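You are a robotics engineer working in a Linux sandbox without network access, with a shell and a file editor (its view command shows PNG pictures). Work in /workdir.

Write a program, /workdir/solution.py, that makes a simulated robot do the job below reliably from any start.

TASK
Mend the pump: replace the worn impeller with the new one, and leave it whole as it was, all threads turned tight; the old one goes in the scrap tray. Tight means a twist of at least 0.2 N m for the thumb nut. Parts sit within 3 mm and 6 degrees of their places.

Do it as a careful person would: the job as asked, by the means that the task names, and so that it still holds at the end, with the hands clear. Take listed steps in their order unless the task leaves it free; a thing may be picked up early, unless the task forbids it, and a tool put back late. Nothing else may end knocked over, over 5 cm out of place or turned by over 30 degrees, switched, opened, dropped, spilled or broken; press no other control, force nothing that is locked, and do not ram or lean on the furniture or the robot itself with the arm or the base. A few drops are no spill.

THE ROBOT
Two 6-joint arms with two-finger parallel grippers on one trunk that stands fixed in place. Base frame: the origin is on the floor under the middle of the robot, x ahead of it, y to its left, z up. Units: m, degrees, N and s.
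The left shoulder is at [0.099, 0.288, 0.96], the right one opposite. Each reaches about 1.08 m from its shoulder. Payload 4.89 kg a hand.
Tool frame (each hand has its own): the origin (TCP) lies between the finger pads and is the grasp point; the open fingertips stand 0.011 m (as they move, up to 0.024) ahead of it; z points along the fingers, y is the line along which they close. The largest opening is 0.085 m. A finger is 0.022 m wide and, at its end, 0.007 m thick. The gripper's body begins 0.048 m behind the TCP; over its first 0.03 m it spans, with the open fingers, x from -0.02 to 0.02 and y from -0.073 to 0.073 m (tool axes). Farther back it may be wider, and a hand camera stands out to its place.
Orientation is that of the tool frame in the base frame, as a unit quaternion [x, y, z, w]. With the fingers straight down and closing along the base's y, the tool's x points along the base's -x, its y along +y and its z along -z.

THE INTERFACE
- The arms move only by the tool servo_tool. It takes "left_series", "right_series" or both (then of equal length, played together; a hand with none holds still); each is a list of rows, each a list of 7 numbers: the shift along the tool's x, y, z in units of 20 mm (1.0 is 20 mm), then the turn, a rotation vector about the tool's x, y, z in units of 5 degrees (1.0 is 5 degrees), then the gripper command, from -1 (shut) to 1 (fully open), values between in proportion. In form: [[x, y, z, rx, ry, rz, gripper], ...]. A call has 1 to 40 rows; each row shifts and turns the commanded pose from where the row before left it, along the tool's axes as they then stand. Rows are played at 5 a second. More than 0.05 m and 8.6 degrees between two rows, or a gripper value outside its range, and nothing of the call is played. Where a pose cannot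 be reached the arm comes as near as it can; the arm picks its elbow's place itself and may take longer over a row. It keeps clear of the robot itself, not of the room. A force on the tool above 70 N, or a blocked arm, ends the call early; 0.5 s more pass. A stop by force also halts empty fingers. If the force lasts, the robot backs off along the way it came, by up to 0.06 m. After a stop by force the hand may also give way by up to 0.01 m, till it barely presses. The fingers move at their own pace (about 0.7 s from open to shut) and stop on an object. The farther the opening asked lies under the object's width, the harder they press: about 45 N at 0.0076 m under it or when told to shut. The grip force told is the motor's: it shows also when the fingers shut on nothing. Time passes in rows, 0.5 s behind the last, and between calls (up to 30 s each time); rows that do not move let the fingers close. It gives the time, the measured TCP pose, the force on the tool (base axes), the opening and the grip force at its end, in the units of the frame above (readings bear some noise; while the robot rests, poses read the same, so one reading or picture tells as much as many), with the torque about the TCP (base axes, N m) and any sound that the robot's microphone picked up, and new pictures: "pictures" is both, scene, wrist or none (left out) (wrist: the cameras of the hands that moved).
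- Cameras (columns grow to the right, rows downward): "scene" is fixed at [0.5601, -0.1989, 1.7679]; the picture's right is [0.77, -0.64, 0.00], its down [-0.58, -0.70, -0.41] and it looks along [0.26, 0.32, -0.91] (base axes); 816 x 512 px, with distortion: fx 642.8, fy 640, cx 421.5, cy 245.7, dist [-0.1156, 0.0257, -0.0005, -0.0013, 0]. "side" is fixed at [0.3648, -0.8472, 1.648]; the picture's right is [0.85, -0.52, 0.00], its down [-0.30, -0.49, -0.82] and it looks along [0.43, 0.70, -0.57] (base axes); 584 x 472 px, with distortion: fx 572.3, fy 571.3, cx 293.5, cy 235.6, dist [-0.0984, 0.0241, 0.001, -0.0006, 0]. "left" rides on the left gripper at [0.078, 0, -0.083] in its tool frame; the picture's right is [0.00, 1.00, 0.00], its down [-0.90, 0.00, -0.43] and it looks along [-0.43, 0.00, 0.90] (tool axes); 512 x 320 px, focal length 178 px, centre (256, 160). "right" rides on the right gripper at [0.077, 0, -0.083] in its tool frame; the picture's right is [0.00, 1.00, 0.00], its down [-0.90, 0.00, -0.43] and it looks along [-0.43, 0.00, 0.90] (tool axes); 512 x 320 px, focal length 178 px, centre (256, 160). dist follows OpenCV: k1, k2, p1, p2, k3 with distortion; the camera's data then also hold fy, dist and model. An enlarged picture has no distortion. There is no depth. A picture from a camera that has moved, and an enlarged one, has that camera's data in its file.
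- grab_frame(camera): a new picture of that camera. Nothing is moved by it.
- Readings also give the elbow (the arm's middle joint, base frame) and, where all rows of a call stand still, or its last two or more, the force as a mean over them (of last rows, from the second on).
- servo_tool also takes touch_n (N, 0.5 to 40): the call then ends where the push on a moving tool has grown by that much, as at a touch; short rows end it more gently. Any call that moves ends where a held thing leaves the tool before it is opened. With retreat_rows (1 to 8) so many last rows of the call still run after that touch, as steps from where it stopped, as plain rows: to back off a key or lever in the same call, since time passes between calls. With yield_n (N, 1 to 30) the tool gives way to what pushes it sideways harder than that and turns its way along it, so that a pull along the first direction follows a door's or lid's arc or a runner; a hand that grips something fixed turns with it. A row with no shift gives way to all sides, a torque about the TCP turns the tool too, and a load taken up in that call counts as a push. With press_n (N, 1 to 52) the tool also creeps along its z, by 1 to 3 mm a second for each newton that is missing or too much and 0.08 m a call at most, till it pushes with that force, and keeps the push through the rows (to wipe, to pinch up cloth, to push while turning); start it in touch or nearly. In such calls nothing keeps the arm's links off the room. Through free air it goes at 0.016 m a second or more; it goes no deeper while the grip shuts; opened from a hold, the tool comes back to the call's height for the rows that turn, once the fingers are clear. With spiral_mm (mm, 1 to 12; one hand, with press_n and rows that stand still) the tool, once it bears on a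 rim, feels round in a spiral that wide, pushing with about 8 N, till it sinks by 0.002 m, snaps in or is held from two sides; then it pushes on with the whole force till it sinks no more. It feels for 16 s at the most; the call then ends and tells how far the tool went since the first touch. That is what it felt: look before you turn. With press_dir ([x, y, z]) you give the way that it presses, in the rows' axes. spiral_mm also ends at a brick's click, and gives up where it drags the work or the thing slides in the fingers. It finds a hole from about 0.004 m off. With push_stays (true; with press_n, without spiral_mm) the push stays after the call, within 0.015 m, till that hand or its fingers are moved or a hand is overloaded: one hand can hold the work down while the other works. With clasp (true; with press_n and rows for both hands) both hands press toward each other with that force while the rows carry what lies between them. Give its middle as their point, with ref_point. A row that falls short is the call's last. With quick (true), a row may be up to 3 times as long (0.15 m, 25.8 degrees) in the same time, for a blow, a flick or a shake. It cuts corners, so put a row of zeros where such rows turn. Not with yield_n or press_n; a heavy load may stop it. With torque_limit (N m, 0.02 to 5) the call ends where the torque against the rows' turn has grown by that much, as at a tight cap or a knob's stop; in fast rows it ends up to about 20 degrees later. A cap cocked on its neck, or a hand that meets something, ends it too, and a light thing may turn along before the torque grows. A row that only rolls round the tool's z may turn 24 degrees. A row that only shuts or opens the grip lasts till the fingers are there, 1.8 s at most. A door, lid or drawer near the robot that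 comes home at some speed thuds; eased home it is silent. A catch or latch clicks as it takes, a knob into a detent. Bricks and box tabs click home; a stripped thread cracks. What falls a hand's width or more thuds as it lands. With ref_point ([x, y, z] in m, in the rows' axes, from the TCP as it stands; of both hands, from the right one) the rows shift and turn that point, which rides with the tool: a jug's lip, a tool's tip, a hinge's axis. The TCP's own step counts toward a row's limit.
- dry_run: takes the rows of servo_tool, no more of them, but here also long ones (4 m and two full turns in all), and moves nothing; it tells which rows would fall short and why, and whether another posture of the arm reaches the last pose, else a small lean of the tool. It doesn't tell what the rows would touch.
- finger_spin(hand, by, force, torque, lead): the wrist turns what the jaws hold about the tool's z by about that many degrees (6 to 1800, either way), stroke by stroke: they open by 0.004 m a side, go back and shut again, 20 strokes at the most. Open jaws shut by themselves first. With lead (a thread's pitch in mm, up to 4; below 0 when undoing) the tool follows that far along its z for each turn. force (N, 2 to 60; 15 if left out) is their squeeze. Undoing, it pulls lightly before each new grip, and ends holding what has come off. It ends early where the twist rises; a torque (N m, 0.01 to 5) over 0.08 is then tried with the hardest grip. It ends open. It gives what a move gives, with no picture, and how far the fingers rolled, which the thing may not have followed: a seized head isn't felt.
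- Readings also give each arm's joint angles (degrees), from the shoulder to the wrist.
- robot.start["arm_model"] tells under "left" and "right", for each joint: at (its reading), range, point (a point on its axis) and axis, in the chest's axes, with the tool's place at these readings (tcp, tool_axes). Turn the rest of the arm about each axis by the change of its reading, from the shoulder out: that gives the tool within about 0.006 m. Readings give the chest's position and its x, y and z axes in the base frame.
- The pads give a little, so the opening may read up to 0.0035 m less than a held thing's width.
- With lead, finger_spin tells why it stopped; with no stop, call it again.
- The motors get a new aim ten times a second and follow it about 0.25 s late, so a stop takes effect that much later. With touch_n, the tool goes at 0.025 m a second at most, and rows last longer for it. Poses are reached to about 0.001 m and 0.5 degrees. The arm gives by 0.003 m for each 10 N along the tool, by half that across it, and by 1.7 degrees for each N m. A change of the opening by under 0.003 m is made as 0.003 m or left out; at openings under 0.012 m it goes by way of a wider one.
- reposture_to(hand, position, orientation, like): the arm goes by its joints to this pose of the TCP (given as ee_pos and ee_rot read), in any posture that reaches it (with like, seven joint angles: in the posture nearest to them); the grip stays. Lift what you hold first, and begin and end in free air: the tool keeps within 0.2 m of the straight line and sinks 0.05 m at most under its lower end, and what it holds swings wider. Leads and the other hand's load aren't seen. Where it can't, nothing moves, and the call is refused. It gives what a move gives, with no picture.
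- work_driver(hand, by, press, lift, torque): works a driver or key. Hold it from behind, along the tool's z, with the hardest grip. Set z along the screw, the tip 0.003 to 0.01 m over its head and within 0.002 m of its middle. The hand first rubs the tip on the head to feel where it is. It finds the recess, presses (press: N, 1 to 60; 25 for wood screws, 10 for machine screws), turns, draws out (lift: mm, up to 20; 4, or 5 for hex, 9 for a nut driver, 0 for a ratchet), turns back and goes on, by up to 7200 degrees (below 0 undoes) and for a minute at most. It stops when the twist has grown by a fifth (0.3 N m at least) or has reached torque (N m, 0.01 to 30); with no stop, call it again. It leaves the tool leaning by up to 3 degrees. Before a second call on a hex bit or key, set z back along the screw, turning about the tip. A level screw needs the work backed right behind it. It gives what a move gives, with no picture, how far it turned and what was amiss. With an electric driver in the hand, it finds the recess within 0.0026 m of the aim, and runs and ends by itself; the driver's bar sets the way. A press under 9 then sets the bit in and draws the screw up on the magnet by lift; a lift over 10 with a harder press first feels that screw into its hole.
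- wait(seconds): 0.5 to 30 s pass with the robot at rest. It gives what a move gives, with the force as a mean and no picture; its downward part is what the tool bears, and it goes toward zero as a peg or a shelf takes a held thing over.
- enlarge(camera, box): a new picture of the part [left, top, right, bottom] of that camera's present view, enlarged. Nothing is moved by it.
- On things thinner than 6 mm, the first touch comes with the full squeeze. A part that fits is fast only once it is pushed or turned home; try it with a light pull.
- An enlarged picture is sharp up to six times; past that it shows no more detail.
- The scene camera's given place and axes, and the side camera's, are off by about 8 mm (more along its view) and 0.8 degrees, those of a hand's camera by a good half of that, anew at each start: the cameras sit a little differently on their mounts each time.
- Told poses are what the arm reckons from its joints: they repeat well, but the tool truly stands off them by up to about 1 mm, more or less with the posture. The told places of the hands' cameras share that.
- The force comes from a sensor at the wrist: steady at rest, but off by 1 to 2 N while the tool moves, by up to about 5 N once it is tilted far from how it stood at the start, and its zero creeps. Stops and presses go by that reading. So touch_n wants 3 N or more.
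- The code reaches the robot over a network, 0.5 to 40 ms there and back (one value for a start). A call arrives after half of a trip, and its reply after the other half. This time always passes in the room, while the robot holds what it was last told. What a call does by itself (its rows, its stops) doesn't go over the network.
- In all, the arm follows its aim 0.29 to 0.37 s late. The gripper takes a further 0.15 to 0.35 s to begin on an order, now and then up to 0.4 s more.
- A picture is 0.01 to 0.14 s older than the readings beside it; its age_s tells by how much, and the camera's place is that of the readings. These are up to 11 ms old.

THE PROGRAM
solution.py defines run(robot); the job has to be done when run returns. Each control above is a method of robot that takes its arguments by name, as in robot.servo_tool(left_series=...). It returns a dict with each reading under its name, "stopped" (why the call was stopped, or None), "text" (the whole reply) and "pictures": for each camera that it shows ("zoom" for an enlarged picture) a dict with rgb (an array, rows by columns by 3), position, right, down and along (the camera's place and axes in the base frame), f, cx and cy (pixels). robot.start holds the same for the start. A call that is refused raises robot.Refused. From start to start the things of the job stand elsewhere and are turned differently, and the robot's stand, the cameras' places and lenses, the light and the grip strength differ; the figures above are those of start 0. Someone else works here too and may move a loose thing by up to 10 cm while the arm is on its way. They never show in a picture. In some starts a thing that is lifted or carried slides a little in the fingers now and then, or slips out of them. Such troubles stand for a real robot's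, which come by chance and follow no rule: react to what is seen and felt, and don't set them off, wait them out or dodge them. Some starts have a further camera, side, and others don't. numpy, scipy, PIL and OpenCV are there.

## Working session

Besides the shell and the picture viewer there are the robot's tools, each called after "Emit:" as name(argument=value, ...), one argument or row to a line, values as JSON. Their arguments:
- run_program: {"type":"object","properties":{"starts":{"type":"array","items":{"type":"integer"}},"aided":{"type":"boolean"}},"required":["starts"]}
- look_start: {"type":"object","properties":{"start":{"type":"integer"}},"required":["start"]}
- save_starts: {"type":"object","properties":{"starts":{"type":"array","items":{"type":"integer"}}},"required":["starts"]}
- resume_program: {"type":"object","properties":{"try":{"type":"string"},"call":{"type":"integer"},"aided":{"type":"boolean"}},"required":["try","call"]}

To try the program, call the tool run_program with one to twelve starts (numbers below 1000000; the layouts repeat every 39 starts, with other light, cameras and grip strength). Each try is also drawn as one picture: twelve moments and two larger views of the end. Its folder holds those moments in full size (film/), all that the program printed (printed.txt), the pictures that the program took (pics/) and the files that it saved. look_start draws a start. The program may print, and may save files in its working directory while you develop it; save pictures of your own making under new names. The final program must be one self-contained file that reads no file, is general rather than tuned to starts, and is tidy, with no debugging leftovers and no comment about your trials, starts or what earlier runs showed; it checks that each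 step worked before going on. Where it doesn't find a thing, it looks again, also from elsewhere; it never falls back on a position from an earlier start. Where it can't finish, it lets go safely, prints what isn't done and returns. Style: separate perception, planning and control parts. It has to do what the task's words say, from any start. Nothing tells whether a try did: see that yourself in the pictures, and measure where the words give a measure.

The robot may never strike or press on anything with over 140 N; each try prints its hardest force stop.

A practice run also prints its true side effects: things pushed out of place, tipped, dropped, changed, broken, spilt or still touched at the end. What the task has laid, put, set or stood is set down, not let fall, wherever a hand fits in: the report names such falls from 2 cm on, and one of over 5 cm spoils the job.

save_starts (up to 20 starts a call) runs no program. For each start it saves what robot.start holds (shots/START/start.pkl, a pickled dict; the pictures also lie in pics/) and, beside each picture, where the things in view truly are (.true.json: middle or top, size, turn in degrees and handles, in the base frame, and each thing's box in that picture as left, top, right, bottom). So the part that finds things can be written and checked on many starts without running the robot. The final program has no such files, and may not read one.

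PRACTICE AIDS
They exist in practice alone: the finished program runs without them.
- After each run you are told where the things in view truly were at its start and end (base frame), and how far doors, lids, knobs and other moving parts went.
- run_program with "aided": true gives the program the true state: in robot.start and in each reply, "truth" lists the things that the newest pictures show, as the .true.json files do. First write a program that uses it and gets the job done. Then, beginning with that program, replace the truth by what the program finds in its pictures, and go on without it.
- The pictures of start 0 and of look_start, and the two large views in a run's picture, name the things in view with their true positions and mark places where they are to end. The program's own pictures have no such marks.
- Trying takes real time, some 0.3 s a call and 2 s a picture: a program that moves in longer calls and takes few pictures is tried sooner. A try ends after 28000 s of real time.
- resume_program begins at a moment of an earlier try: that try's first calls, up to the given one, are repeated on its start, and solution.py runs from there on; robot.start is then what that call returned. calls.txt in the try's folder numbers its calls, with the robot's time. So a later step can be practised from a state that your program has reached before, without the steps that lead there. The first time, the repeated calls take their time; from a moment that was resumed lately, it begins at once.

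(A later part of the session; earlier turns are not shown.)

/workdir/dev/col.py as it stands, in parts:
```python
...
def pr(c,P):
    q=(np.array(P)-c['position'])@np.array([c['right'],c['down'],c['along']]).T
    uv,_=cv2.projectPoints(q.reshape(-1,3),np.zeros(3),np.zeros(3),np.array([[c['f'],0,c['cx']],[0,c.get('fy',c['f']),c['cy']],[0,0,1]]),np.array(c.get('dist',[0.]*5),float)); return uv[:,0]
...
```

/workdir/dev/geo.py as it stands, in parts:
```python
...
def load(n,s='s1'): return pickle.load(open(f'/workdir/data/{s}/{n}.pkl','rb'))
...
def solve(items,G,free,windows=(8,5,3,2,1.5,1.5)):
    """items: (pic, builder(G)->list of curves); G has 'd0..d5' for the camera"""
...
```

View /workdir/dev/m.png

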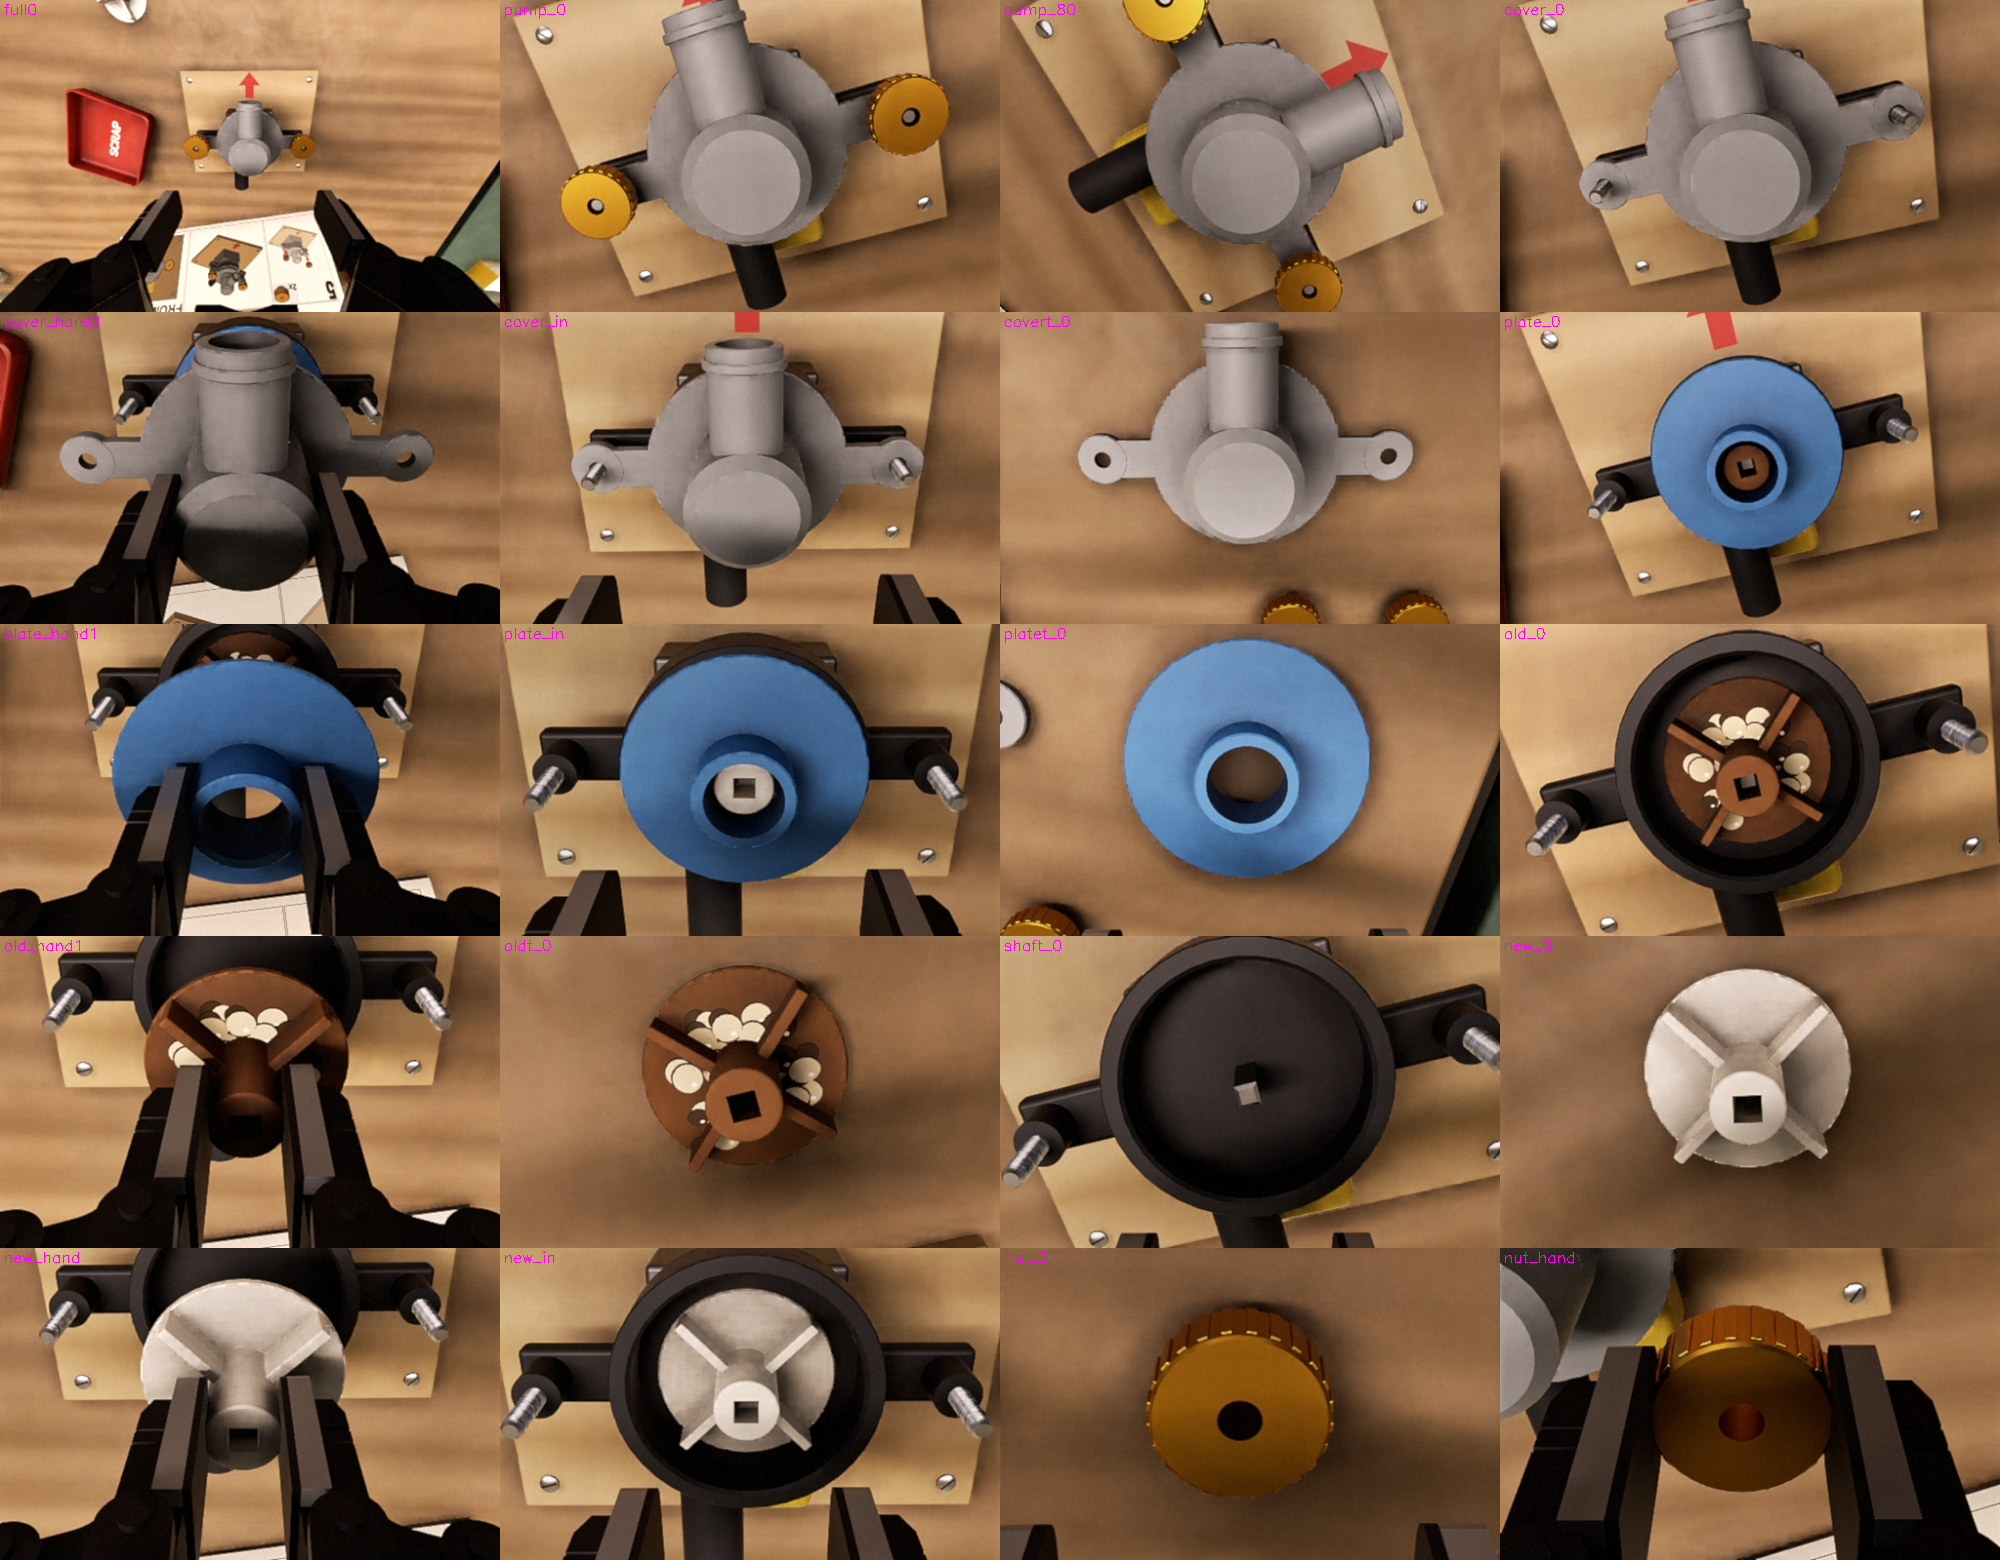

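```bash
mkdir -p /workdir/src; cd /workdir; cat > src/a_shapes.py <<'E'
"""Mend the pump: swap the worn impeller for the new one and screw the pump together again.

The parts of this file: poses, the shapes of the things, perception, planning, control, the job.
Lengths are in metres and angles in degrees; only the shapes are written down in millimetres.
"""
from dataclasses import dataclass

import cv2
import numpy as np
from numpy.linalg import inv, norm
from scipy.spatial.transform import Rotation

MM = 0.001


class Setback(Exception):
    """A step went wrong in a way that another attempt may mend."""


class Unfinished(Exception):
    """The job cannot be finished."""


# ======================================================================================
# Poses (4 x 4 matrices)
# ======================================================================================

def pose(position=(0, 0, 0), turn=(0, 0, 0)):
    """The pose with this position and rotation vector."""
    matrix = np.eye(4)
    matrix[:3, :3] = Rotation.from_rotvec(np.radians(turn)).as_matrix()
    matrix[:3, 3] = position
    return matrix


def upright(position=(0, 0, 0), yaw=0.0):
    return pose(position, (0, 0, yaw))


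def raised(matrix, height):
    return pose((0, 0, height)) @ matrix


def nudged(matrix, change):
    """The pose shifted by change[:3] and turned about its own origin by change[3:], in outer axes."""
    result = pose(turn=change[3:]) @ matrix
    result[:3, 3] = matrix[:3, 3] + change[:3]
    return result


def apply(matrix, points):
    return np.asarray(points) @ matrix[:3, :3].T + matrix[:3, 3]


def turn_of(matrix):
    return np.degrees(Rotation.from_matrix(matrix[:3, :3]).as_rotvec())


def yaw_of(matrix):
    """The turn about the vertical, judged by the y axis, which a tilted hand keeps level."""
    return np.degrees(np.arctan2(-matrix[0, 1], matrix[1, 1]))


def lean_of(matrix):
    """The angle between the z axis and the vertical line."""
    return np.degrees(np.arccos(min(abs(matrix[2, 2]), 1.0)))


def apart(first, second):
    """The level distance between two poses."""
    return norm(first[:2, 3] - second[:2, 3])


def wrapped(angle, period=360.0):
    return (angle + period / 2) % period - period / 2


# ======================================================================================
# Shapes (origin in the middle of the foot, z up)
# ======================================================================================

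def arc(z, radius, centre=(0, 0), span=(0, 360)):
    """Points on a level arc, as rows of x, y, z and heading."""
    count = max(int(np.ptp(span) / 22), int(radius * np.radians(np.ptp(span)) / 2.5))
    angles = span[0] + (np.arange(count) + 0.5) / count * np.ptp(span)
    return np.c_[centre[0] + radius * np.cos(np.radians(angles)),
                 centre[1] + radius * np.sin(np.radians(angles)), np.full(count, z), angles + 90]


def lines(z, *corners, spacing=2.5):
    """Points on level lines from corner to corner, as rows of x, y, z and heading."""
    rows = []
    for start, end in zip(np.array(corners[:-1], float), np.array(corners[1:], float)):
        count = max(3, int(norm(end - start) / spacing))
        heading = np.degrees(np.arctan2(end[1] - start[1], end[0] - start[0]))
        rows += [[*(start + (i + 0.5) / count * (end - start)), z, heading] for i in range(count)]
    return np.array(rows)


def rectangle(z, half_x, half_y, corner=0.0, spacing=2.5):
    """Points on the straight sides of a level rectangle whose corners may be rounded."""
    x, y = half_x - corner, half_y - corner
    return around(2, lines(z, (half_x, -y), (half_x, y), spacing=spacing),
                  lines(z, (-x, half_y), (x, half_y), spacing=spacing))


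def around(count, *edges):
    """These edges repeated evenly round the z axis."""
    edges = np.vstack(edges)
    return np.vstack([np.c_[apply(upright(yaw=yaw), edges[:, :3]), edges[:, 3] + yaw]
                      for yaw in np.arange(count) * 360 / count])


class Shape:
    """What is known of a kind of thing: its sharp edges, its bulk and how it is held.

    solids: upright cylinders (x, y, radius, bottom, top) that stand for its bulk.
    period: the turn after which it looks the same; 0 for a round thing.
    face, redness: points on its upper side and the range of log(red / green) there.
    width, tip_height: where the fingers take it, how thick it is and how high their tips are.
    """

    def __init__(self, edges, solids, period, face=None, redness=None, width=0, tip_height=0):
        edges = np.vstack(edges)
        self.points = edges[:, :3] * MM
        self.headings = edges[:, 3]
        self.tangents = np.c_[np.cos(np.radians(self.headings)), np.sin(np.radians(self.headings)),
                              np.zeros(len(edges))]
        self.solids = np.array(solids, float) * MM
        self.radius = norm(self.points[:, :2], axis=1).max()
        self.height = self.solids[:, 4].max()
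        self.period = period
        self.face = None if face is None else face[:, :3] * MM
        self.redness = redness
        self.width = width * MM
        self.tip_height = tip_height * MM


def lifted(edges, x=0, y=0, z=0):
    return [edge + [x, y, z, 0] for edge in edges]


def stacked(solids, x=0, y=0, z=0):
    return [np.add(solid, [x, y, 0, z, z]) for solid in solids]


# Where the parts sit in the pump, whose spout points along its -x.
STUD_Y, STUD_TOP = 60, 90.5
IMPELLER_Z, PLATE_Z, COVER_Z, NUT_Z = 51.8, 62, 71, 76

NUT_EDGES = [arc(17.5, 13.05), arc(17.5, 3.2), arc(6.7, 13.4)]
NUT_SOLIDS = [(0, 0, 13.2, 6.7, 17.5), (0, 0, 7, 0, 6.7)]
COVER_EDGES = [arc(49.8, 17.05), arc(45.9, 21.05), arc(4.5, 40.05),
               around(2, arc(4.9, 10.35, (0, STUD_Y), (-30, 210)),
                      lines(4.9, (8.1, 41), (8.1, 52)), lines(4.9, (-8.1, 41), (-8.1, 52))),
               lines(34.2, (-25, 11.8), (-43, 11.8), spacing=1.5),
               lines(34.2, (-25, -11.8), (-43, -11.8), spacing=1.5)]
COVER_SOLIDS = [(0, 0, 40, 0, 4.5), (0, 0, 21, 4.5, 45.9), (0, 0, 17, 45.9, 49.8),
                (-28, 0, 12, 23, 46), (-41, 0, 13, 22, 47),
                (0, STUD_Y, 10.3, 0, 4.5), (0, -STUD_Y, 10.3, 0, 4.5)]
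IMPELLER_EDGES = [arc(2.7, 27), arc(28, 8.85), rectangle(28, 3.3, 3.3, spacing=1.5),
                  around(4, lines(14, (8.2, 10.2), (18.1, 20.1)), lines(14, (10.2, 8.2), (20.1, 18.1)))]
IMPELLER_SOLIDS = [(0, 0, 27, 0, 2.7), (0, 0, 8.85, 2.7, 28)]
BODY_EDGES = [rectangle(8, 80, 95, spacing=6),
              around(2, arc(10.7, 3.95, (68, 83)), arc(10.7, 3.95, (68, -83))),
              lines(8, (-50, 5.9), (-61.5, 5.9), (-61.5, 15), (-78.5, 0),
                    (-61.5, -15), (-61.5, -5.9), (-50, -5.9))]
BODY_SOLIDS = ([(0, 0, 40, 8, 67), (52, 0, 14, 8, 67), (70, 0, 12, 45, 67)]
               + [(0, y, radius, 8, top) for y in (-STUD_Y, STUD_Y) for radius, top in ((3, STUD_TOP), (10, 70))]
               + [(x, y, 36, 0, 8) for x in (-54, 0, 54) for y in (-68, -23, 23, 68)])

NUT = Shape(NUT_EDGES, NUT_SOLIDS, 0, width=26.4, tip_height=5)
COVER = Shape(COVER_EDGES + [around(2, arc(4.9, 3.4, (0, STUD_Y)))], COVER_SOLIDS, 360, width=42, tip_height=28)
PLATE = Shape([arc(8, 39), arc(24.2, 15.2), arc(24.2, 11.85)], [(0, 0, 39, 0, 8), (0, 0, 15.2, 8, 24.2)], 0,
              width=30.2, tip_height=11)
NEW_IMPELLER = Shape(IMPELLER_EDGES, IMPELLER_SOLIDS, 90, arc(28, 6.8), (-1, 0.32), width=18.2, tip_height=17)
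WORN_IMPELLER = Shape(IMPELLER_EDGES, IMPELLER_SOLIDS, 90, arc(28, 6.8), (0.2, 3), width=18.2, tip_height=17)
TRAY_FLOOR, TRAY_INSIDE = 4 * MM, np.array([58, 48]) * MM
TRAY = Shape([rectangle(25, 65, 55, 10, 4), rectangle(25, 62, 52, 10, 4), rectangle(4, 58, 48, 10, 4)],
             [(x, y, 3, 0, 25) for x, y, _, _ in rectangle(0, 63, 53, spacing=12)], 180,
             rectangle(4, 45, 35, spacing=10), (0.55, 3))
PUMP_BODY = Shape(BODY_EDGES, BODY_SOLIDS, 360)
WHOLE_PUMP = Shape(BODY_EDGES + lifted(COVER_EDGES, z=COVER_Z)
                   + lifted(NUT_EDGES[:2], y=STUD_Y, z=NUT_Z) + lifted(NUT_EDGES[:2], y=-STUD_Y, z=NUT_Z),
                   BODY_SOLIDS + stacked(COVER_SOLIDS, z=COVER_Z)
                   + stacked(NUT_SOLIDS, y=STUD_Y, z=NUT_Z) + stacked(NUT_SOLIDS, y=-STUD_Y, z=NUT_Z), 360)


def finger_tip(gap):
    """How far the finger tips stand ahead of the TCP; the fingers swing on links as they shut."""
    return min(np.sqrt(57.15 ** 2 - (gap / MM / 2 - 4.9) ** 2) - 32, 24.3) * MM


E
cat > src/b_perception.py <<'E'
# ======================================================================================
# Perception
# ======================================================================================

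# How far a fit may go from its guess in x, y, z and in its turns about them.
STANDING = np.array([0.02, 0.02, 0.0002, 0.02, 0.02, 10])
UNSURE_HEIGHT = np.array([0.02, 0.02, 0.02, 0.02, 0.02, 10])
LOOSE = np.array([0.01, 0.01, 0.01, 10, 10, 10])
IN_FINGERS = np.array([0.003, 0.0005, 0.003, 0.3, 4, 5])
MOUNT_PLAY = np.array([0.005, 0.005, 0.007, 0.6, 0.6, 0.6])
FIXED = np.full(6, 1e-6)
GOOD_FIT = 0.5   # the share of a thing's edges that a picture has to bear out


def camera_pose(picture):
    matrix = pose(picture["position"])
    axes = np.array([picture["right"], picture["down"], picture["along"]]).T
    matrix[:3, :3] = Rotation.from_matrix(axes).as_matrix()
    return matrix


def sample(image, pixels):
    pixels = pixels.astype(np.float32)
    return cv2.remap(image, pixels[..., 0], pixels[..., 1], cv2.INTER_LINEAR, borderMode=cv2.BORDER_REPLICATE)


def hidden_by_solids(solids, points, eye):
    """Which points have one of these upright cylinders between them and the eye."""
    start, way = points[:, None], (eye - points)[:, None]
    rise = np.maximum(way[..., 2], 1e-6)
    enter = np.maximum((solids[:, 3] + 0.3 * MM - start[..., 2]) / rise, 0)
    leave = (solids[:, 4] - 0.3 * MM - start[..., 2]) / rise
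    to_axis = solids[:, :2] - start[..., :2]
    nearest = (to_axis * way[..., :2]).sum(-1) / ((way[..., :2] ** 2).sum(-1) + 1e-12)
    nearest = np.minimum(np.maximum(nearest, enter), leave)
    miss = norm(to_axis - nearest[..., None] * way[..., :2], axis=-1)
    return ((leave > enter) & (miss < solids[:, 2] - 0.4 * MM)).any(1)


def hidden_by_fingers(gap, points, eye):
    """Which points have the gripper between them and the eye; all in the tool's frame."""
    hidden = np.zeros(len(points), bool)
    for x in np.linspace(-12, 12, 7) * MM:
        share = (x - points[:, 0]) / (eye[0] - points[:, 0] + 1e-9)
        _, y, z = (points + share[:, None] * (eye - points)).T
        back = finger_tip(gap) + MM - z
        at_finger = (abs(y) > gap / 2 - MM) & (abs(y) < gap / 2 + 10 * MM + 0.7 * back)
        hidden |= (share > 0) & (share < 1) & (back > 0) & (at_finger | (z < -0.04))
    return hidden


class View:
    """A picture with the pose of its camera and, for a hand's camera, of the fingers in front of it."""

    def __init__(self, picture, frame, tool=None, gap=None):
        self.frame, self.tool, self.gap = frame, tool, gap
        self.load = None   # the shape and pose of a thing that the fingers hold
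        self.focal = np.array([picture["f"], picture.get("fy", picture["f"])])
        self.centre = np.array([picture["cx"], picture["cy"]]) - 0.5
        self.distortion = picture.get("dist")
        self.image = cv2.GaussianBlur(np.asarray(picture["rgb"], np.float32), (0, 0), 0.8)
        self.size = np.array(self.image.shape[1::-1])
        self.faintest = max(2.5 * np.median(norm(np.diff(self.image, axis=1), axis=2)), 1.0)

    def project(self, points, mount=None):
        """Pixels of these points; mount is a trial change of the camera's pose in its own axes."""
        local = apply(inv(self.frame if mount is None else self.frame @ mount), points)
        xy = np.clip(local[..., :2] / np.maximum(local[..., 2:], 1e-3), -5, 5)
        if self.distortion is not None:
            k1, k2, p1, p2, k3 = self.distortion
            x, y = xy[..., 0], xy[..., 1]
            r2 = np.minimum(x * x + y * y, 2.0)
            radial = 1 + r2 * (k1 + r2 * (k2 + r2 * k3))
            xy = np.stack([x * radial + 2 * p1 * x * y + p2 * (r2 + 2 * x * x),
                           y * radial + 2 * p2 * x * y + p1 * (r2 + 2 * y * y)], -1)
        return xy * self.focal + self.centre

    def holds(self, pixels):
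        return ((pixels > 2) & (pixels < self.size - 3)).all(-1)

    def grain(self, point):
        """The size of a pixel at this point."""
        return norm(point - self.frame[:3, 3]) / self.focal[0]

    def sees(self, points):
        """Which points lie in the picture and are not behind the hand or its load."""
        seen = self.holds(self.project(points))
        eye = self.frame[:3, 3]
        if self.tool is not None:
            seen &= ~hidden_by_fingers(self.gap, apply(inv(self.tool), points), apply(inv(self.tool), eye))
        if self.load is not None:
            shape, place = self.load
            seen &= ~hidden_by_solids(shape.solids, apply(inv(place), points), apply(inv(place), eye))
        return seen

    def from_above(self, xs, ys, z, cell):
        """The picture laid onto the level plane at height z (rows along x), and where it is valid."""
        grid = np.stack([*np.meshgrid(xs, ys, indexing="ij"), np.full((len(xs), len(ys)), z)], -1)
        pixels = self.project(grid)
        blur = 0.4 * cell / self.grain(grid.mean((0, 1)))
        image = cv2.GaussianBlur(self.image, (0, 0), blur) if blur > 0.5 else self.image
        return sample(image, pixels), self.holds(pixels)


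def edge_field(image, valid):
    """Per cell, the doubled direction of the edge as a vector whose length is about 1 on clear edges."""
    logs = np.log(image + 15)
    along_x, along_y = cv2.Sobel(logs, -1, 0, 1) / 8, cv2.Sobel(logs, -1, 1, 0) / 8
    energy = (along_x ** 2 + along_y ** 2).sum(2)
    field = np.dstack([(along_y ** 2 - along_x ** 2).sum(2), -2 * (along_x * along_y).sum(2)])
    return (field * (valid / (energy + 0.06 ** 2))[..., None]).astype(np.float32)


def candidates(view, shape, guess, reach, swing, count):
    """Upright poses within reach and swing of the guess where the shape's edges match best."""
    cell = max(view.grain(guess[:3, 3]), min(reach / 20, shape.radius / 18), reach / 400, 0.6 * MM)
    pad, span = int(shape.radius / cell) + 2, int(reach / cell) + 1
    xs, ys = guess[:2, 3, None] + cell * np.arange(-span - pad, span + pad + 1)
    levels = np.round(shape.points[:, 2] / (2 * MM)) * 2 * MM
    fields = {z: edge_field(*view.from_above(xs, ys, guess[2, 3] + z, cell)) for z in np.unique(levels)}
    swing = min(swing, shape.period / 2)
    steps = int(np.ceil(np.radians(swing) * shape.radius / (1.4 * cell)))
    yaws = yaw_of(guess) + np.arange(-steps, steps + 1) * swing / max(steps, 1)
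    best = np.full((2 * span + 1,) * 2, -np.inf)
    best_yaw = np.zeros_like(best)
    for yaw in yaws:
        cells = np.round(apply(upright(yaw=yaw), shape.points)[:, :2] / cell).astype(int) + pad
        doubled = np.radians(2 * (shape.headings + yaw))
        score = 0
        for z, field in fields.items():
            kernel = np.zeros((2 * pad + 1, 2 * pad + 1, 2), np.float32)
            np.add.at(kernel, tuple(cells[levels == z].T), np.c_[np.cos(doubled), np.sin(doubled)][levels == z])
            score = score + cv2.matchTemplate(field, kernel, cv2.TM_CCORR)
        best_yaw[score > best] = yaw
        best = np.maximum(best, score)
    found = []
    for _ in range(count):
        i, j = np.unravel_index(best.argmax(), best.shape)
        if best[i, j] > 0:
            found.append(upright((xs[i + pad], ys[j + pad], guess[2, 3]), best_yaw[i, j]))
        best[max(i - 4, 0):i + 5, max(j - 4, 0):j + 5] = -np.inf
    return found, cell


@dataclass
class Match:
    """Edge points of a shape, paired with the edges that a view shows near them."""
    view: View
    points: np.ndarray
    pixels: np.ndarray
    normals: np.ndarray
    weights: np.ndarray
    share: float


def match(view, shape, place, window):
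    """Look across each visible edge of the shape, window pixels either way, for an edge in the picture."""
    world = apply(place, shape.points)
    seen = view.sees(world) & ~hidden_by_solids(shape.solids, shape.points, apply(inv(place), view.frame[:3, 3]))
    pixels = view.project(world)
    tangents = view.project(apply(place, shape.points + 1e-5 * shape.tangents)) - pixels
    tangents /= norm(tangents, axis=1, keepdims=True) + 1e-12
    normals = tangents[:, ::-1] * [-1, 1]
    steps = np.arange(-window - 1.5, window + 1.6, 0.5)
    line = pixels[:, None] + steps[:, None] * normals[:, None]
    before, after = sample(view.image, line - tangents[:, None]), sample(view.image, line + tangents[:, None])
    profile = (before + 2 * sample(view.image, line) + after) / 4
    slope = norm(profile[:, 2:] - profile[:, :-2], axis=2)
    sideways = norm(after - before, axis=2)[:, 2:-2] / 2
    left, peak, right = slope[:, :-2], slope[:, 1:-1], slope[:, 2:]
    offset = steps[2:-2] + 0.25 * (left - right) / np.minimum(left - 2 * peak + right, -1e-6)
    is_edge = (peak > left) & (peak >= right) & (peak > view.faintest) & (sideways < 0.5 * peak)
    strength = peak / (peak + 3 * view.faintest)
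    rows = np.arange(len(pixels))
    choice = np.where(is_edge, strength * np.exp(-1.1 * np.minimum(offset / window, 9) ** 2), 0).argmax(1)
    offset, kept = offset[rows, choice], seen & is_edge[rows, choice]
    borne_out = kept & (abs(offset) < max(1.0, 0.35 * MM / view.grain(place[:3, 3])))
    return Match(view, shape.points[kept], (pixels + offset[:, None] * normals)[kept], normals[kept],
                 strength[rows, choice][kept], borne_out.sum() / max(seen.sum(), 0.3 * len(seen)))


def adjust(matches, guess, play, change, tolerance):
    """Robust least squares for a change of the thing's pose (and, with 12 numbers, of the camera's mount)."""
    def errors(values):
        place = nudged(guess, values[:6])
        mount = pose(values[6:9], values[9:]) if len(values) > 6 else None
        return np.concatenate([((m.view.project(apply(place, m.points), mount) - m.pixels) * m.normals).sum(1)
                               for m in matches])

    strengths = np.concatenate([m.weights for m in matches])
    units = np.tile([1e-5, 1e-5, 1e-5, 0.01, 0.01, 0.01], len(play) // 6)
    for _ in range(4):
        error = errors(change)
        slopes = np.array([(errors(change + step) - error) / step.sum() for step in np.diag(units)]).T * play
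        weights = strengths / (1 + (error / tolerance) ** 2) / (4 * tolerance) ** 2
        normal = slopes.T @ (slopes * weights[:, None]) + np.eye(len(play))
        change = change - play * np.linalg.solve(normal, slopes.T @ (weights * error) + change / play)
    return change


def fit(view, shape, guess, play, doubt):
    """The pose near the guess, which is off by about doubt, that fits the picture, and how well it does."""
    change = np.zeros(6)
    widest = max(doubt / view.grain(guess[:3, 3]), 2.0)
    for window in [*np.geomspace(widest, 1.5, 5), 1.5]:
        found = match(view, shape, nudged(guess, change[:6]), window)
        change = adjust([found], guess, play, change, max(0.3, window / 4))
    place = nudged(guess, change)
    return place, match(view, shape, place, 2.5).share


def has_colour(view, shape, place):
    if shape.face is None:
        return True
    colours = sample(view.image, view.project(apply(place, shape.face))[None])[0]
    return shape.redness[0] < np.median(np.log((colours[:, 0] + 8) / (colours[:, 1] + 8))) < shape.redness[1]


def find(view, shape, guess, reach, swing=180, play=STANDING, allowed=lambda place: True, count=5):
    """The pose of the shape within reach of the guess, or None if the view does not show it."""
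    starts, cell = candidates(view, shape, guess, reach, swing, count)
    best, best_share = None, GOOD_FIT
    for start in starts:
        place, share = fit(view, shape, start, play, 1.2 * cell)
        if share > best_share and allowed(place) and has_colour(view, shape, place):
            best, best_share = place, share
    return best


def calibrate(views, shape, places, guess, play):
    """The thing's pose and the correction of the camera's mount that fit all views at once.

    places holds the pose that each view gives on its own. The views are corrected in place.
    """
    play = np.r_[play, MOUNT_PLAY]
    matches = [match(view, shape, place, 2) for view, place in zip(views, places)]
    change = np.zeros(12)
    for tolerance in (20, 5, 1):
        change = adjust(matches, guess, play, change, tolerance)
    told = [view.frame for view in views]
    for window in (4, 2, 1.5, 1.5):
        mount = pose(change[6:9], change[9:])
        for view, frame in zip(views, told):
            view.frame = frame @ mount
        matches = [match(view, shape, nudged(guess, change[:6]), window) for view in views]
        for view, frame in zip(views, told):
            view.frame = frame
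        change = adjust(matches, guess, play, change, max(0.3, window / 4))
    return nudged(guess, change[:6]), pose(change[6:9], change[9:]), np.mean([m.share for m in matches])


E
cat > dev/t_common.py <<'E'
import pickle,json,time,glob,sys,os
src=''.join(open(f).read() for f in sorted(glob.glob('/workdir/src/[a-z]_*.py')))
exec(compile(src,'src','exec'))
np.set_printoptions(precision=2,suppress=True,linewidth=200)
def overlay(view,items,k=2.0,crop=None,txt=''):
    im=cv2.resize(np.clip(view.image,0,255).astype('u1')[:,:,::-1],None,fx=k,fy=k,interpolation=cv2.INTER_CUBIC)
    for shape,place in items:
        if place is None: continue
        w=apply(place,shape.points); seen=view.sees(w)&~hidden_by_solids(shape.solids,shape.points,apply(inv(place),view.frame[:3,3]))
        for (u,v),s in zip((view.project(w)+.5)*k-.5,seen):
            if abs(u)<1e4 and abs(v)<1e4: cv2.circle(im,(int(u*16),int(v*16)),14,(0,255,0) if s else (255,0,255),-1,cv2.LINE_AA,4)
    if crop is not None:
        u,v=(view.project(crop[0])*k).astype(int); h=crop[1]; im=np.pad(im,((h,h),(h,h),(0,0)))[v:v+2*h,u:u+2*h].copy()
    cv2.putText(im,txt,(3,16),0,0.55,(255,255,0),2)
    return im
def sheet(T,cols,out='/workdir/dev/m.png'):
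    T=list(T)
    while len(T)%cols: T.append(T[0]*0)
    cv2.imwrite(out,np.vstack([np.hstack(T[i:i+cols]) for i in range(0,len(T),cols)]))
def truth(s,cam='scene'):
    j=json.load(open(f'/workdir/shots/{s}/pics/000_{cam}.true.json')); L=j if isinstance(j,list) else j['things']
    return {t['name']:t for t in L}
def show(p): return None if p is None else np.r_[p[:3,3]*1000,turn_of(p)]
E
cat > dev/t1.py <<'E'
exec(open('/workdir/dev/t_common.py').read())
T=[]
for s in range(20):
    P=pickle.load(open(f'/workdir/shots/{s}/start.pkl','rb'))['pictures']; v=View(P['scene'],camera_pose(P['scene'])); tr=truth(s)
    out=[];items=[]
    for shape,name in((WHOLE_PUMP,'pump cover'),(NEW_IMPELLER,'new impeller'),(TRAY,'scrap tray')):
        t=time.time(); starts,cell=candidates(v,shape,upright((0.85,0,0.725)),0.5,180,5); t=time.time()-t
        R=[fit(v,shape,st,UNSURE_HEIGHT,1.2*cell) for st in starts]
        c=np.array(tr[name].get('centre',tr[name].get('top')))[:2]+([0.006,0] if 'cover' in name else 0)
        out.append(f"{name[:4]} {t:.1f}s "+' '.join(f"{'*' if norm(p[:2,3]-c)<0.04 else ''}{q:.2f}{'' if has_colour(v,shape,p) else 'c'}" for p,q in R)+f" z{R[0][0][2,3]:.3f}")
        items.append((shape,R[0][0]))
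    print(s,round(v.faintest,1),' | '.join(out))
    if s<8: T.append(overlay(v,items,3,(np.array([0.83,0.02,0.75]),480)))
sheet(T[:4],2)
E
python3 dev/t1.py
```

```text
0 5.2 pump 1.6s *0.78 0.18 0.12 0.15 0.24 z0.715 | new  1.8s *0.74 0.38c 0.26 0.39c 0.26 z0.721 | scra 0.8s *0.73 0.39c *0.34 0.38c 0.27c z0.725
1 3.8 pump 1.6s *0.78 0.17 0.15 0.18 0.22 z0.718 | new  1.7s *0.74 0.24 0.30 0.25 0.38 z0.721 | scra 0.9s *0.78 0.35c 0.34c *0.39 *0.55 z0.723
2 2.6 pump 1.6s *0.77 0.25 0.23 0.20 0.18 z0.701 | new  0.7s *0.72 0.39c 0.25 0.23 0.33 z0.716 | scra 0.8s *0.76 *0.47 0.36c 0.43c *0.49 z0.727
3 4.2 pump 1.5s *0.76 0.14 0.14 0.15 0.12 z0.728 | new  1.9s *0.77 0.31 0.39c 0.33 0.36 z0.728 | scra 0.9s *0.74 0.40c *0.49 *0.39 0.30c z0.713
4 4.2 pump 1.6s *0.81 0.22 *0.21 0.18 0.21 z0.711 | new  1.9s *0.74 0.24 0.29 0.31 0.24 z0.718 | scra 0.9s *0.72 0.38c 0.43c 0.31 *0.37 z0.715
5 3.4 pump 1.6s *0.84 0.24 0.19 0.16 0.22 z0.723 | new  2.0s *0.77 0.41c 0.26 0.31 0.27 z0.725 | scra 0.9s *0.89 0.40c *0.35 *0.42 0.41c z0.731
6 4.2 pump 1.5s *0.75 0.18 0.17 0.18 0.19 z0.718 | new  1.1s *0.69 0.29 0.31 0.29 0.31 z0.727 | scra 0.8s *0.58 0.40c *0.44 0.33c 0.28c z0.735
7 4.0 pump 1.6s *0.79 0.12 0.19 0.20 0.20 z0.727 | new  1.4s *0.78 0.23 0.22 0.33 0.28 z0.727 | scra 0.9s *0.61 0.36c *0.49 *0.49 0.36c z0.720
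8 2.7 pump 1.6s *0.81 0.27 *0.21 0.15 0.16 z0.703 | new  2.0s *0.72 0.27 0.34 0.28 0.14 z0.716 | scra 0.9s *0.72 0.34c *0.49 0.36c 0.28c z0.714
9 2.8 pump 1.6s *0.85 0.22 0.19 0.18 0.15 z0.714 | new  1.8s *0.77 0.31 0.30 0.17 0.36 z0.723 | scra 0.8s *0.56 0.37c *0.46 *0.31 0.29c z0.720
10 3.8 pump 1.6s *0.81 *0.18 0.14 0.17 0.10 z0.709 | new  2.1s *0.74 0.30 0.23 0.27 0.43c z0.722 | scra 0.9s *0.78 0.32c 0.35c *0.42 0.36c z0.721
11 2.8 pump 1.7s *0.83 0.21 0.20 0.17 0.16 z0.718 | new  1.8s *0.83 0.29 0.15 0.34 0.34 z0.719 | scra 1.0s 0.39c *0.67 *0.50 *0.64 0.37c z0.725
12 4.4 pump 1.8s *0.77 0.16 0.18 0.14 0.18 z0.739 | new  1.5s *0.72 0.24 0.19 0.26 0.23 z0.738 | scra 1.0s *0.74 0.39c *0.52 0.40c 0.37c z0.718
13 3.9 pump 1.8s *0.82 0.15 0.18 0.16 0.18 z0.714 | new  1.9s *0.72 0.28 0.39c 0.23 0.19 z0.722 | scra 1.0s *0.70 0.39c *0.30 *0.56 0.40c z0.721
14 3.2 pump 1.8s *0.78 *0.18 0.18 0.19 0.23 z0.726 | new  2.1s *0.74 0.19 0.39c 0.31 0.34 z0.729 | scra 1.0s *0.78 0.34c *0.46 0.40c *0.38 z0.730
15 3.8 pump 1.8s *0.80 0.18 0.14 0.15 0.15 z0.724 | new  1.5s *0.73 0.26 0.20 0.24 0.16 z0.731 | scra 0.9s *0.59 *0.44 0.39c *0.35 0.36c z0.730
16 4.1 pump 1.7s *0.79 0.17 0.16 0.21 *0.21 z0.723 | new  1.9s *0.72 0.22 0.31 0.28 0.23 z0.727 | scra 0.9s *0.59 0.39c *0.45 0.31c 0.37c z0.729
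17 4.0 pump 1.7s *0.72 0.19 0.17 0.20 0.19 z0.734 | new  1.5s *0.77 0.26 0.26 0.25 0.38 z0.730 | scra 0.9s *0.63 0.39c *0.60 *0.41 0.43c z0.737
18 4.1 pump 1.7s *0.76 0.18 0.16 0.19 0.19 z0.735 | new  1.3s *0.73 0.35 0.42c 0.28 0.21 z0.735 | scra 0.9s *0.67 0.38c *0.60 *0.38 0.32c z0.718
19 4.5 pump 1.7s *0.71 0.17 *0.17 0.17 0.22 z0.726 | new  1.8s *0.78 0.29 0.29 0.30 0.34c z0.735 | scra 0.9s *0.70 0.36c 0.44c 0.33c 0.38 z0.725
```

View /workdir/dev/m.png

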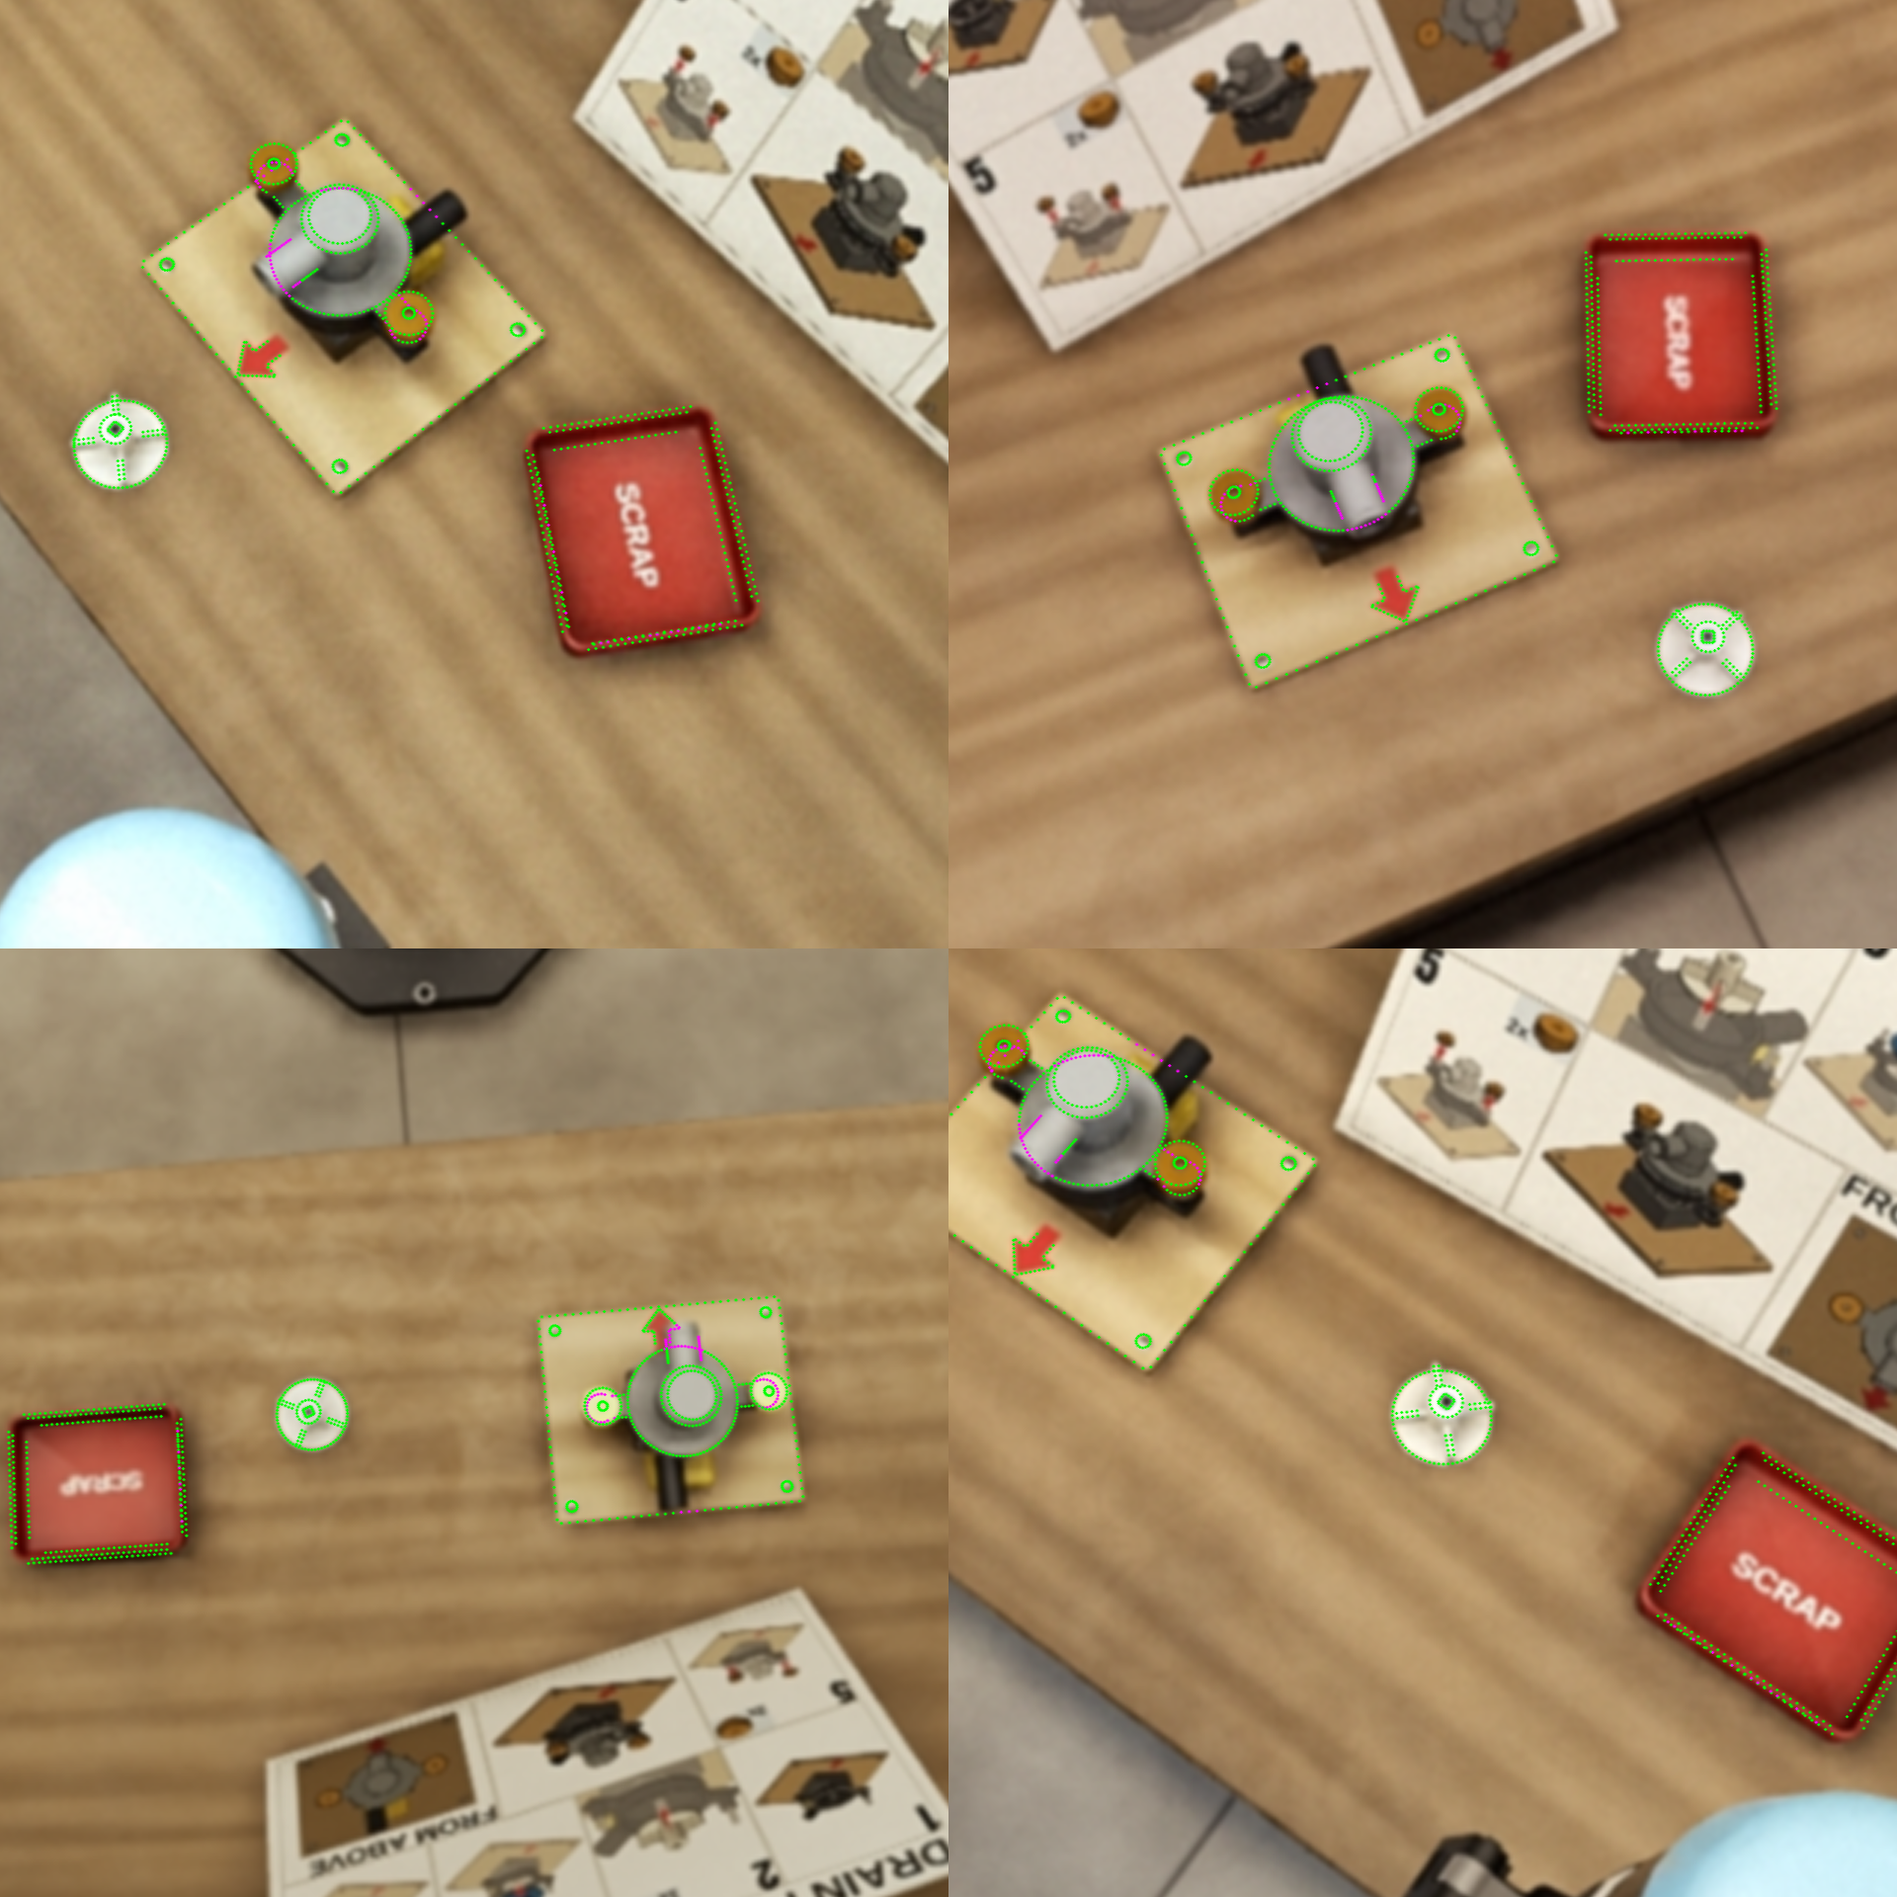

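```bash
cd /workdir; cat > dev/t2.py <<'E'
exec(open('/workdir/dev/t_common.py').read())
d=pickle.load(open('/workdir/data/s1/full0.pkl','rb'))
mount=pose(np.array([1.2,1.06,6.3])*MM)@inv(pose(turn=(-0.21,0,-0.28)))
v=View(d['pic'],camera_pose(d['pic'])@mount)
p=upright((0.8555,-0.1568,0.725),157)
im=cv2.resize(d['pic']['rgb'][:,:,::-1],None,fx=8,fy=8,interpolation=cv2.INTER_CUBIC)[80*8:200*8,55*8:175*8]
im2=overlay(v,[(TRAY,p)],8)[80*8:200*8,55*8:175*8]
sheet([im,im2],2)
E
python3 dev/t2.py; ls runs/006_start1 runs/006_start1/pics | head -30; ls runs/*/pics | grep -c zoom
```

```text
runs/006_start1:
calls.txt
cover_-80.pkl
cover_0.pkl
cover_90.pkl
cover_hand0.pkl
cover_hand1.pkl
film
film.png
full0.pkl
nut_0.pkl
nut_90.pkl
nut_hand.pkl
old_-80.pkl
old_0.pkl
old_90.pkl
pics
plate_-80.pkl
plate_0.pkl
plate_90.pkl
plate_hand1.pkl
printed.txt
pump_-160.pkl
pump_-80.pkl
pump_0.pkl
pump_160.pkl
pump_80.pkl
solution.py

runs/006_start1/pics:
130
```

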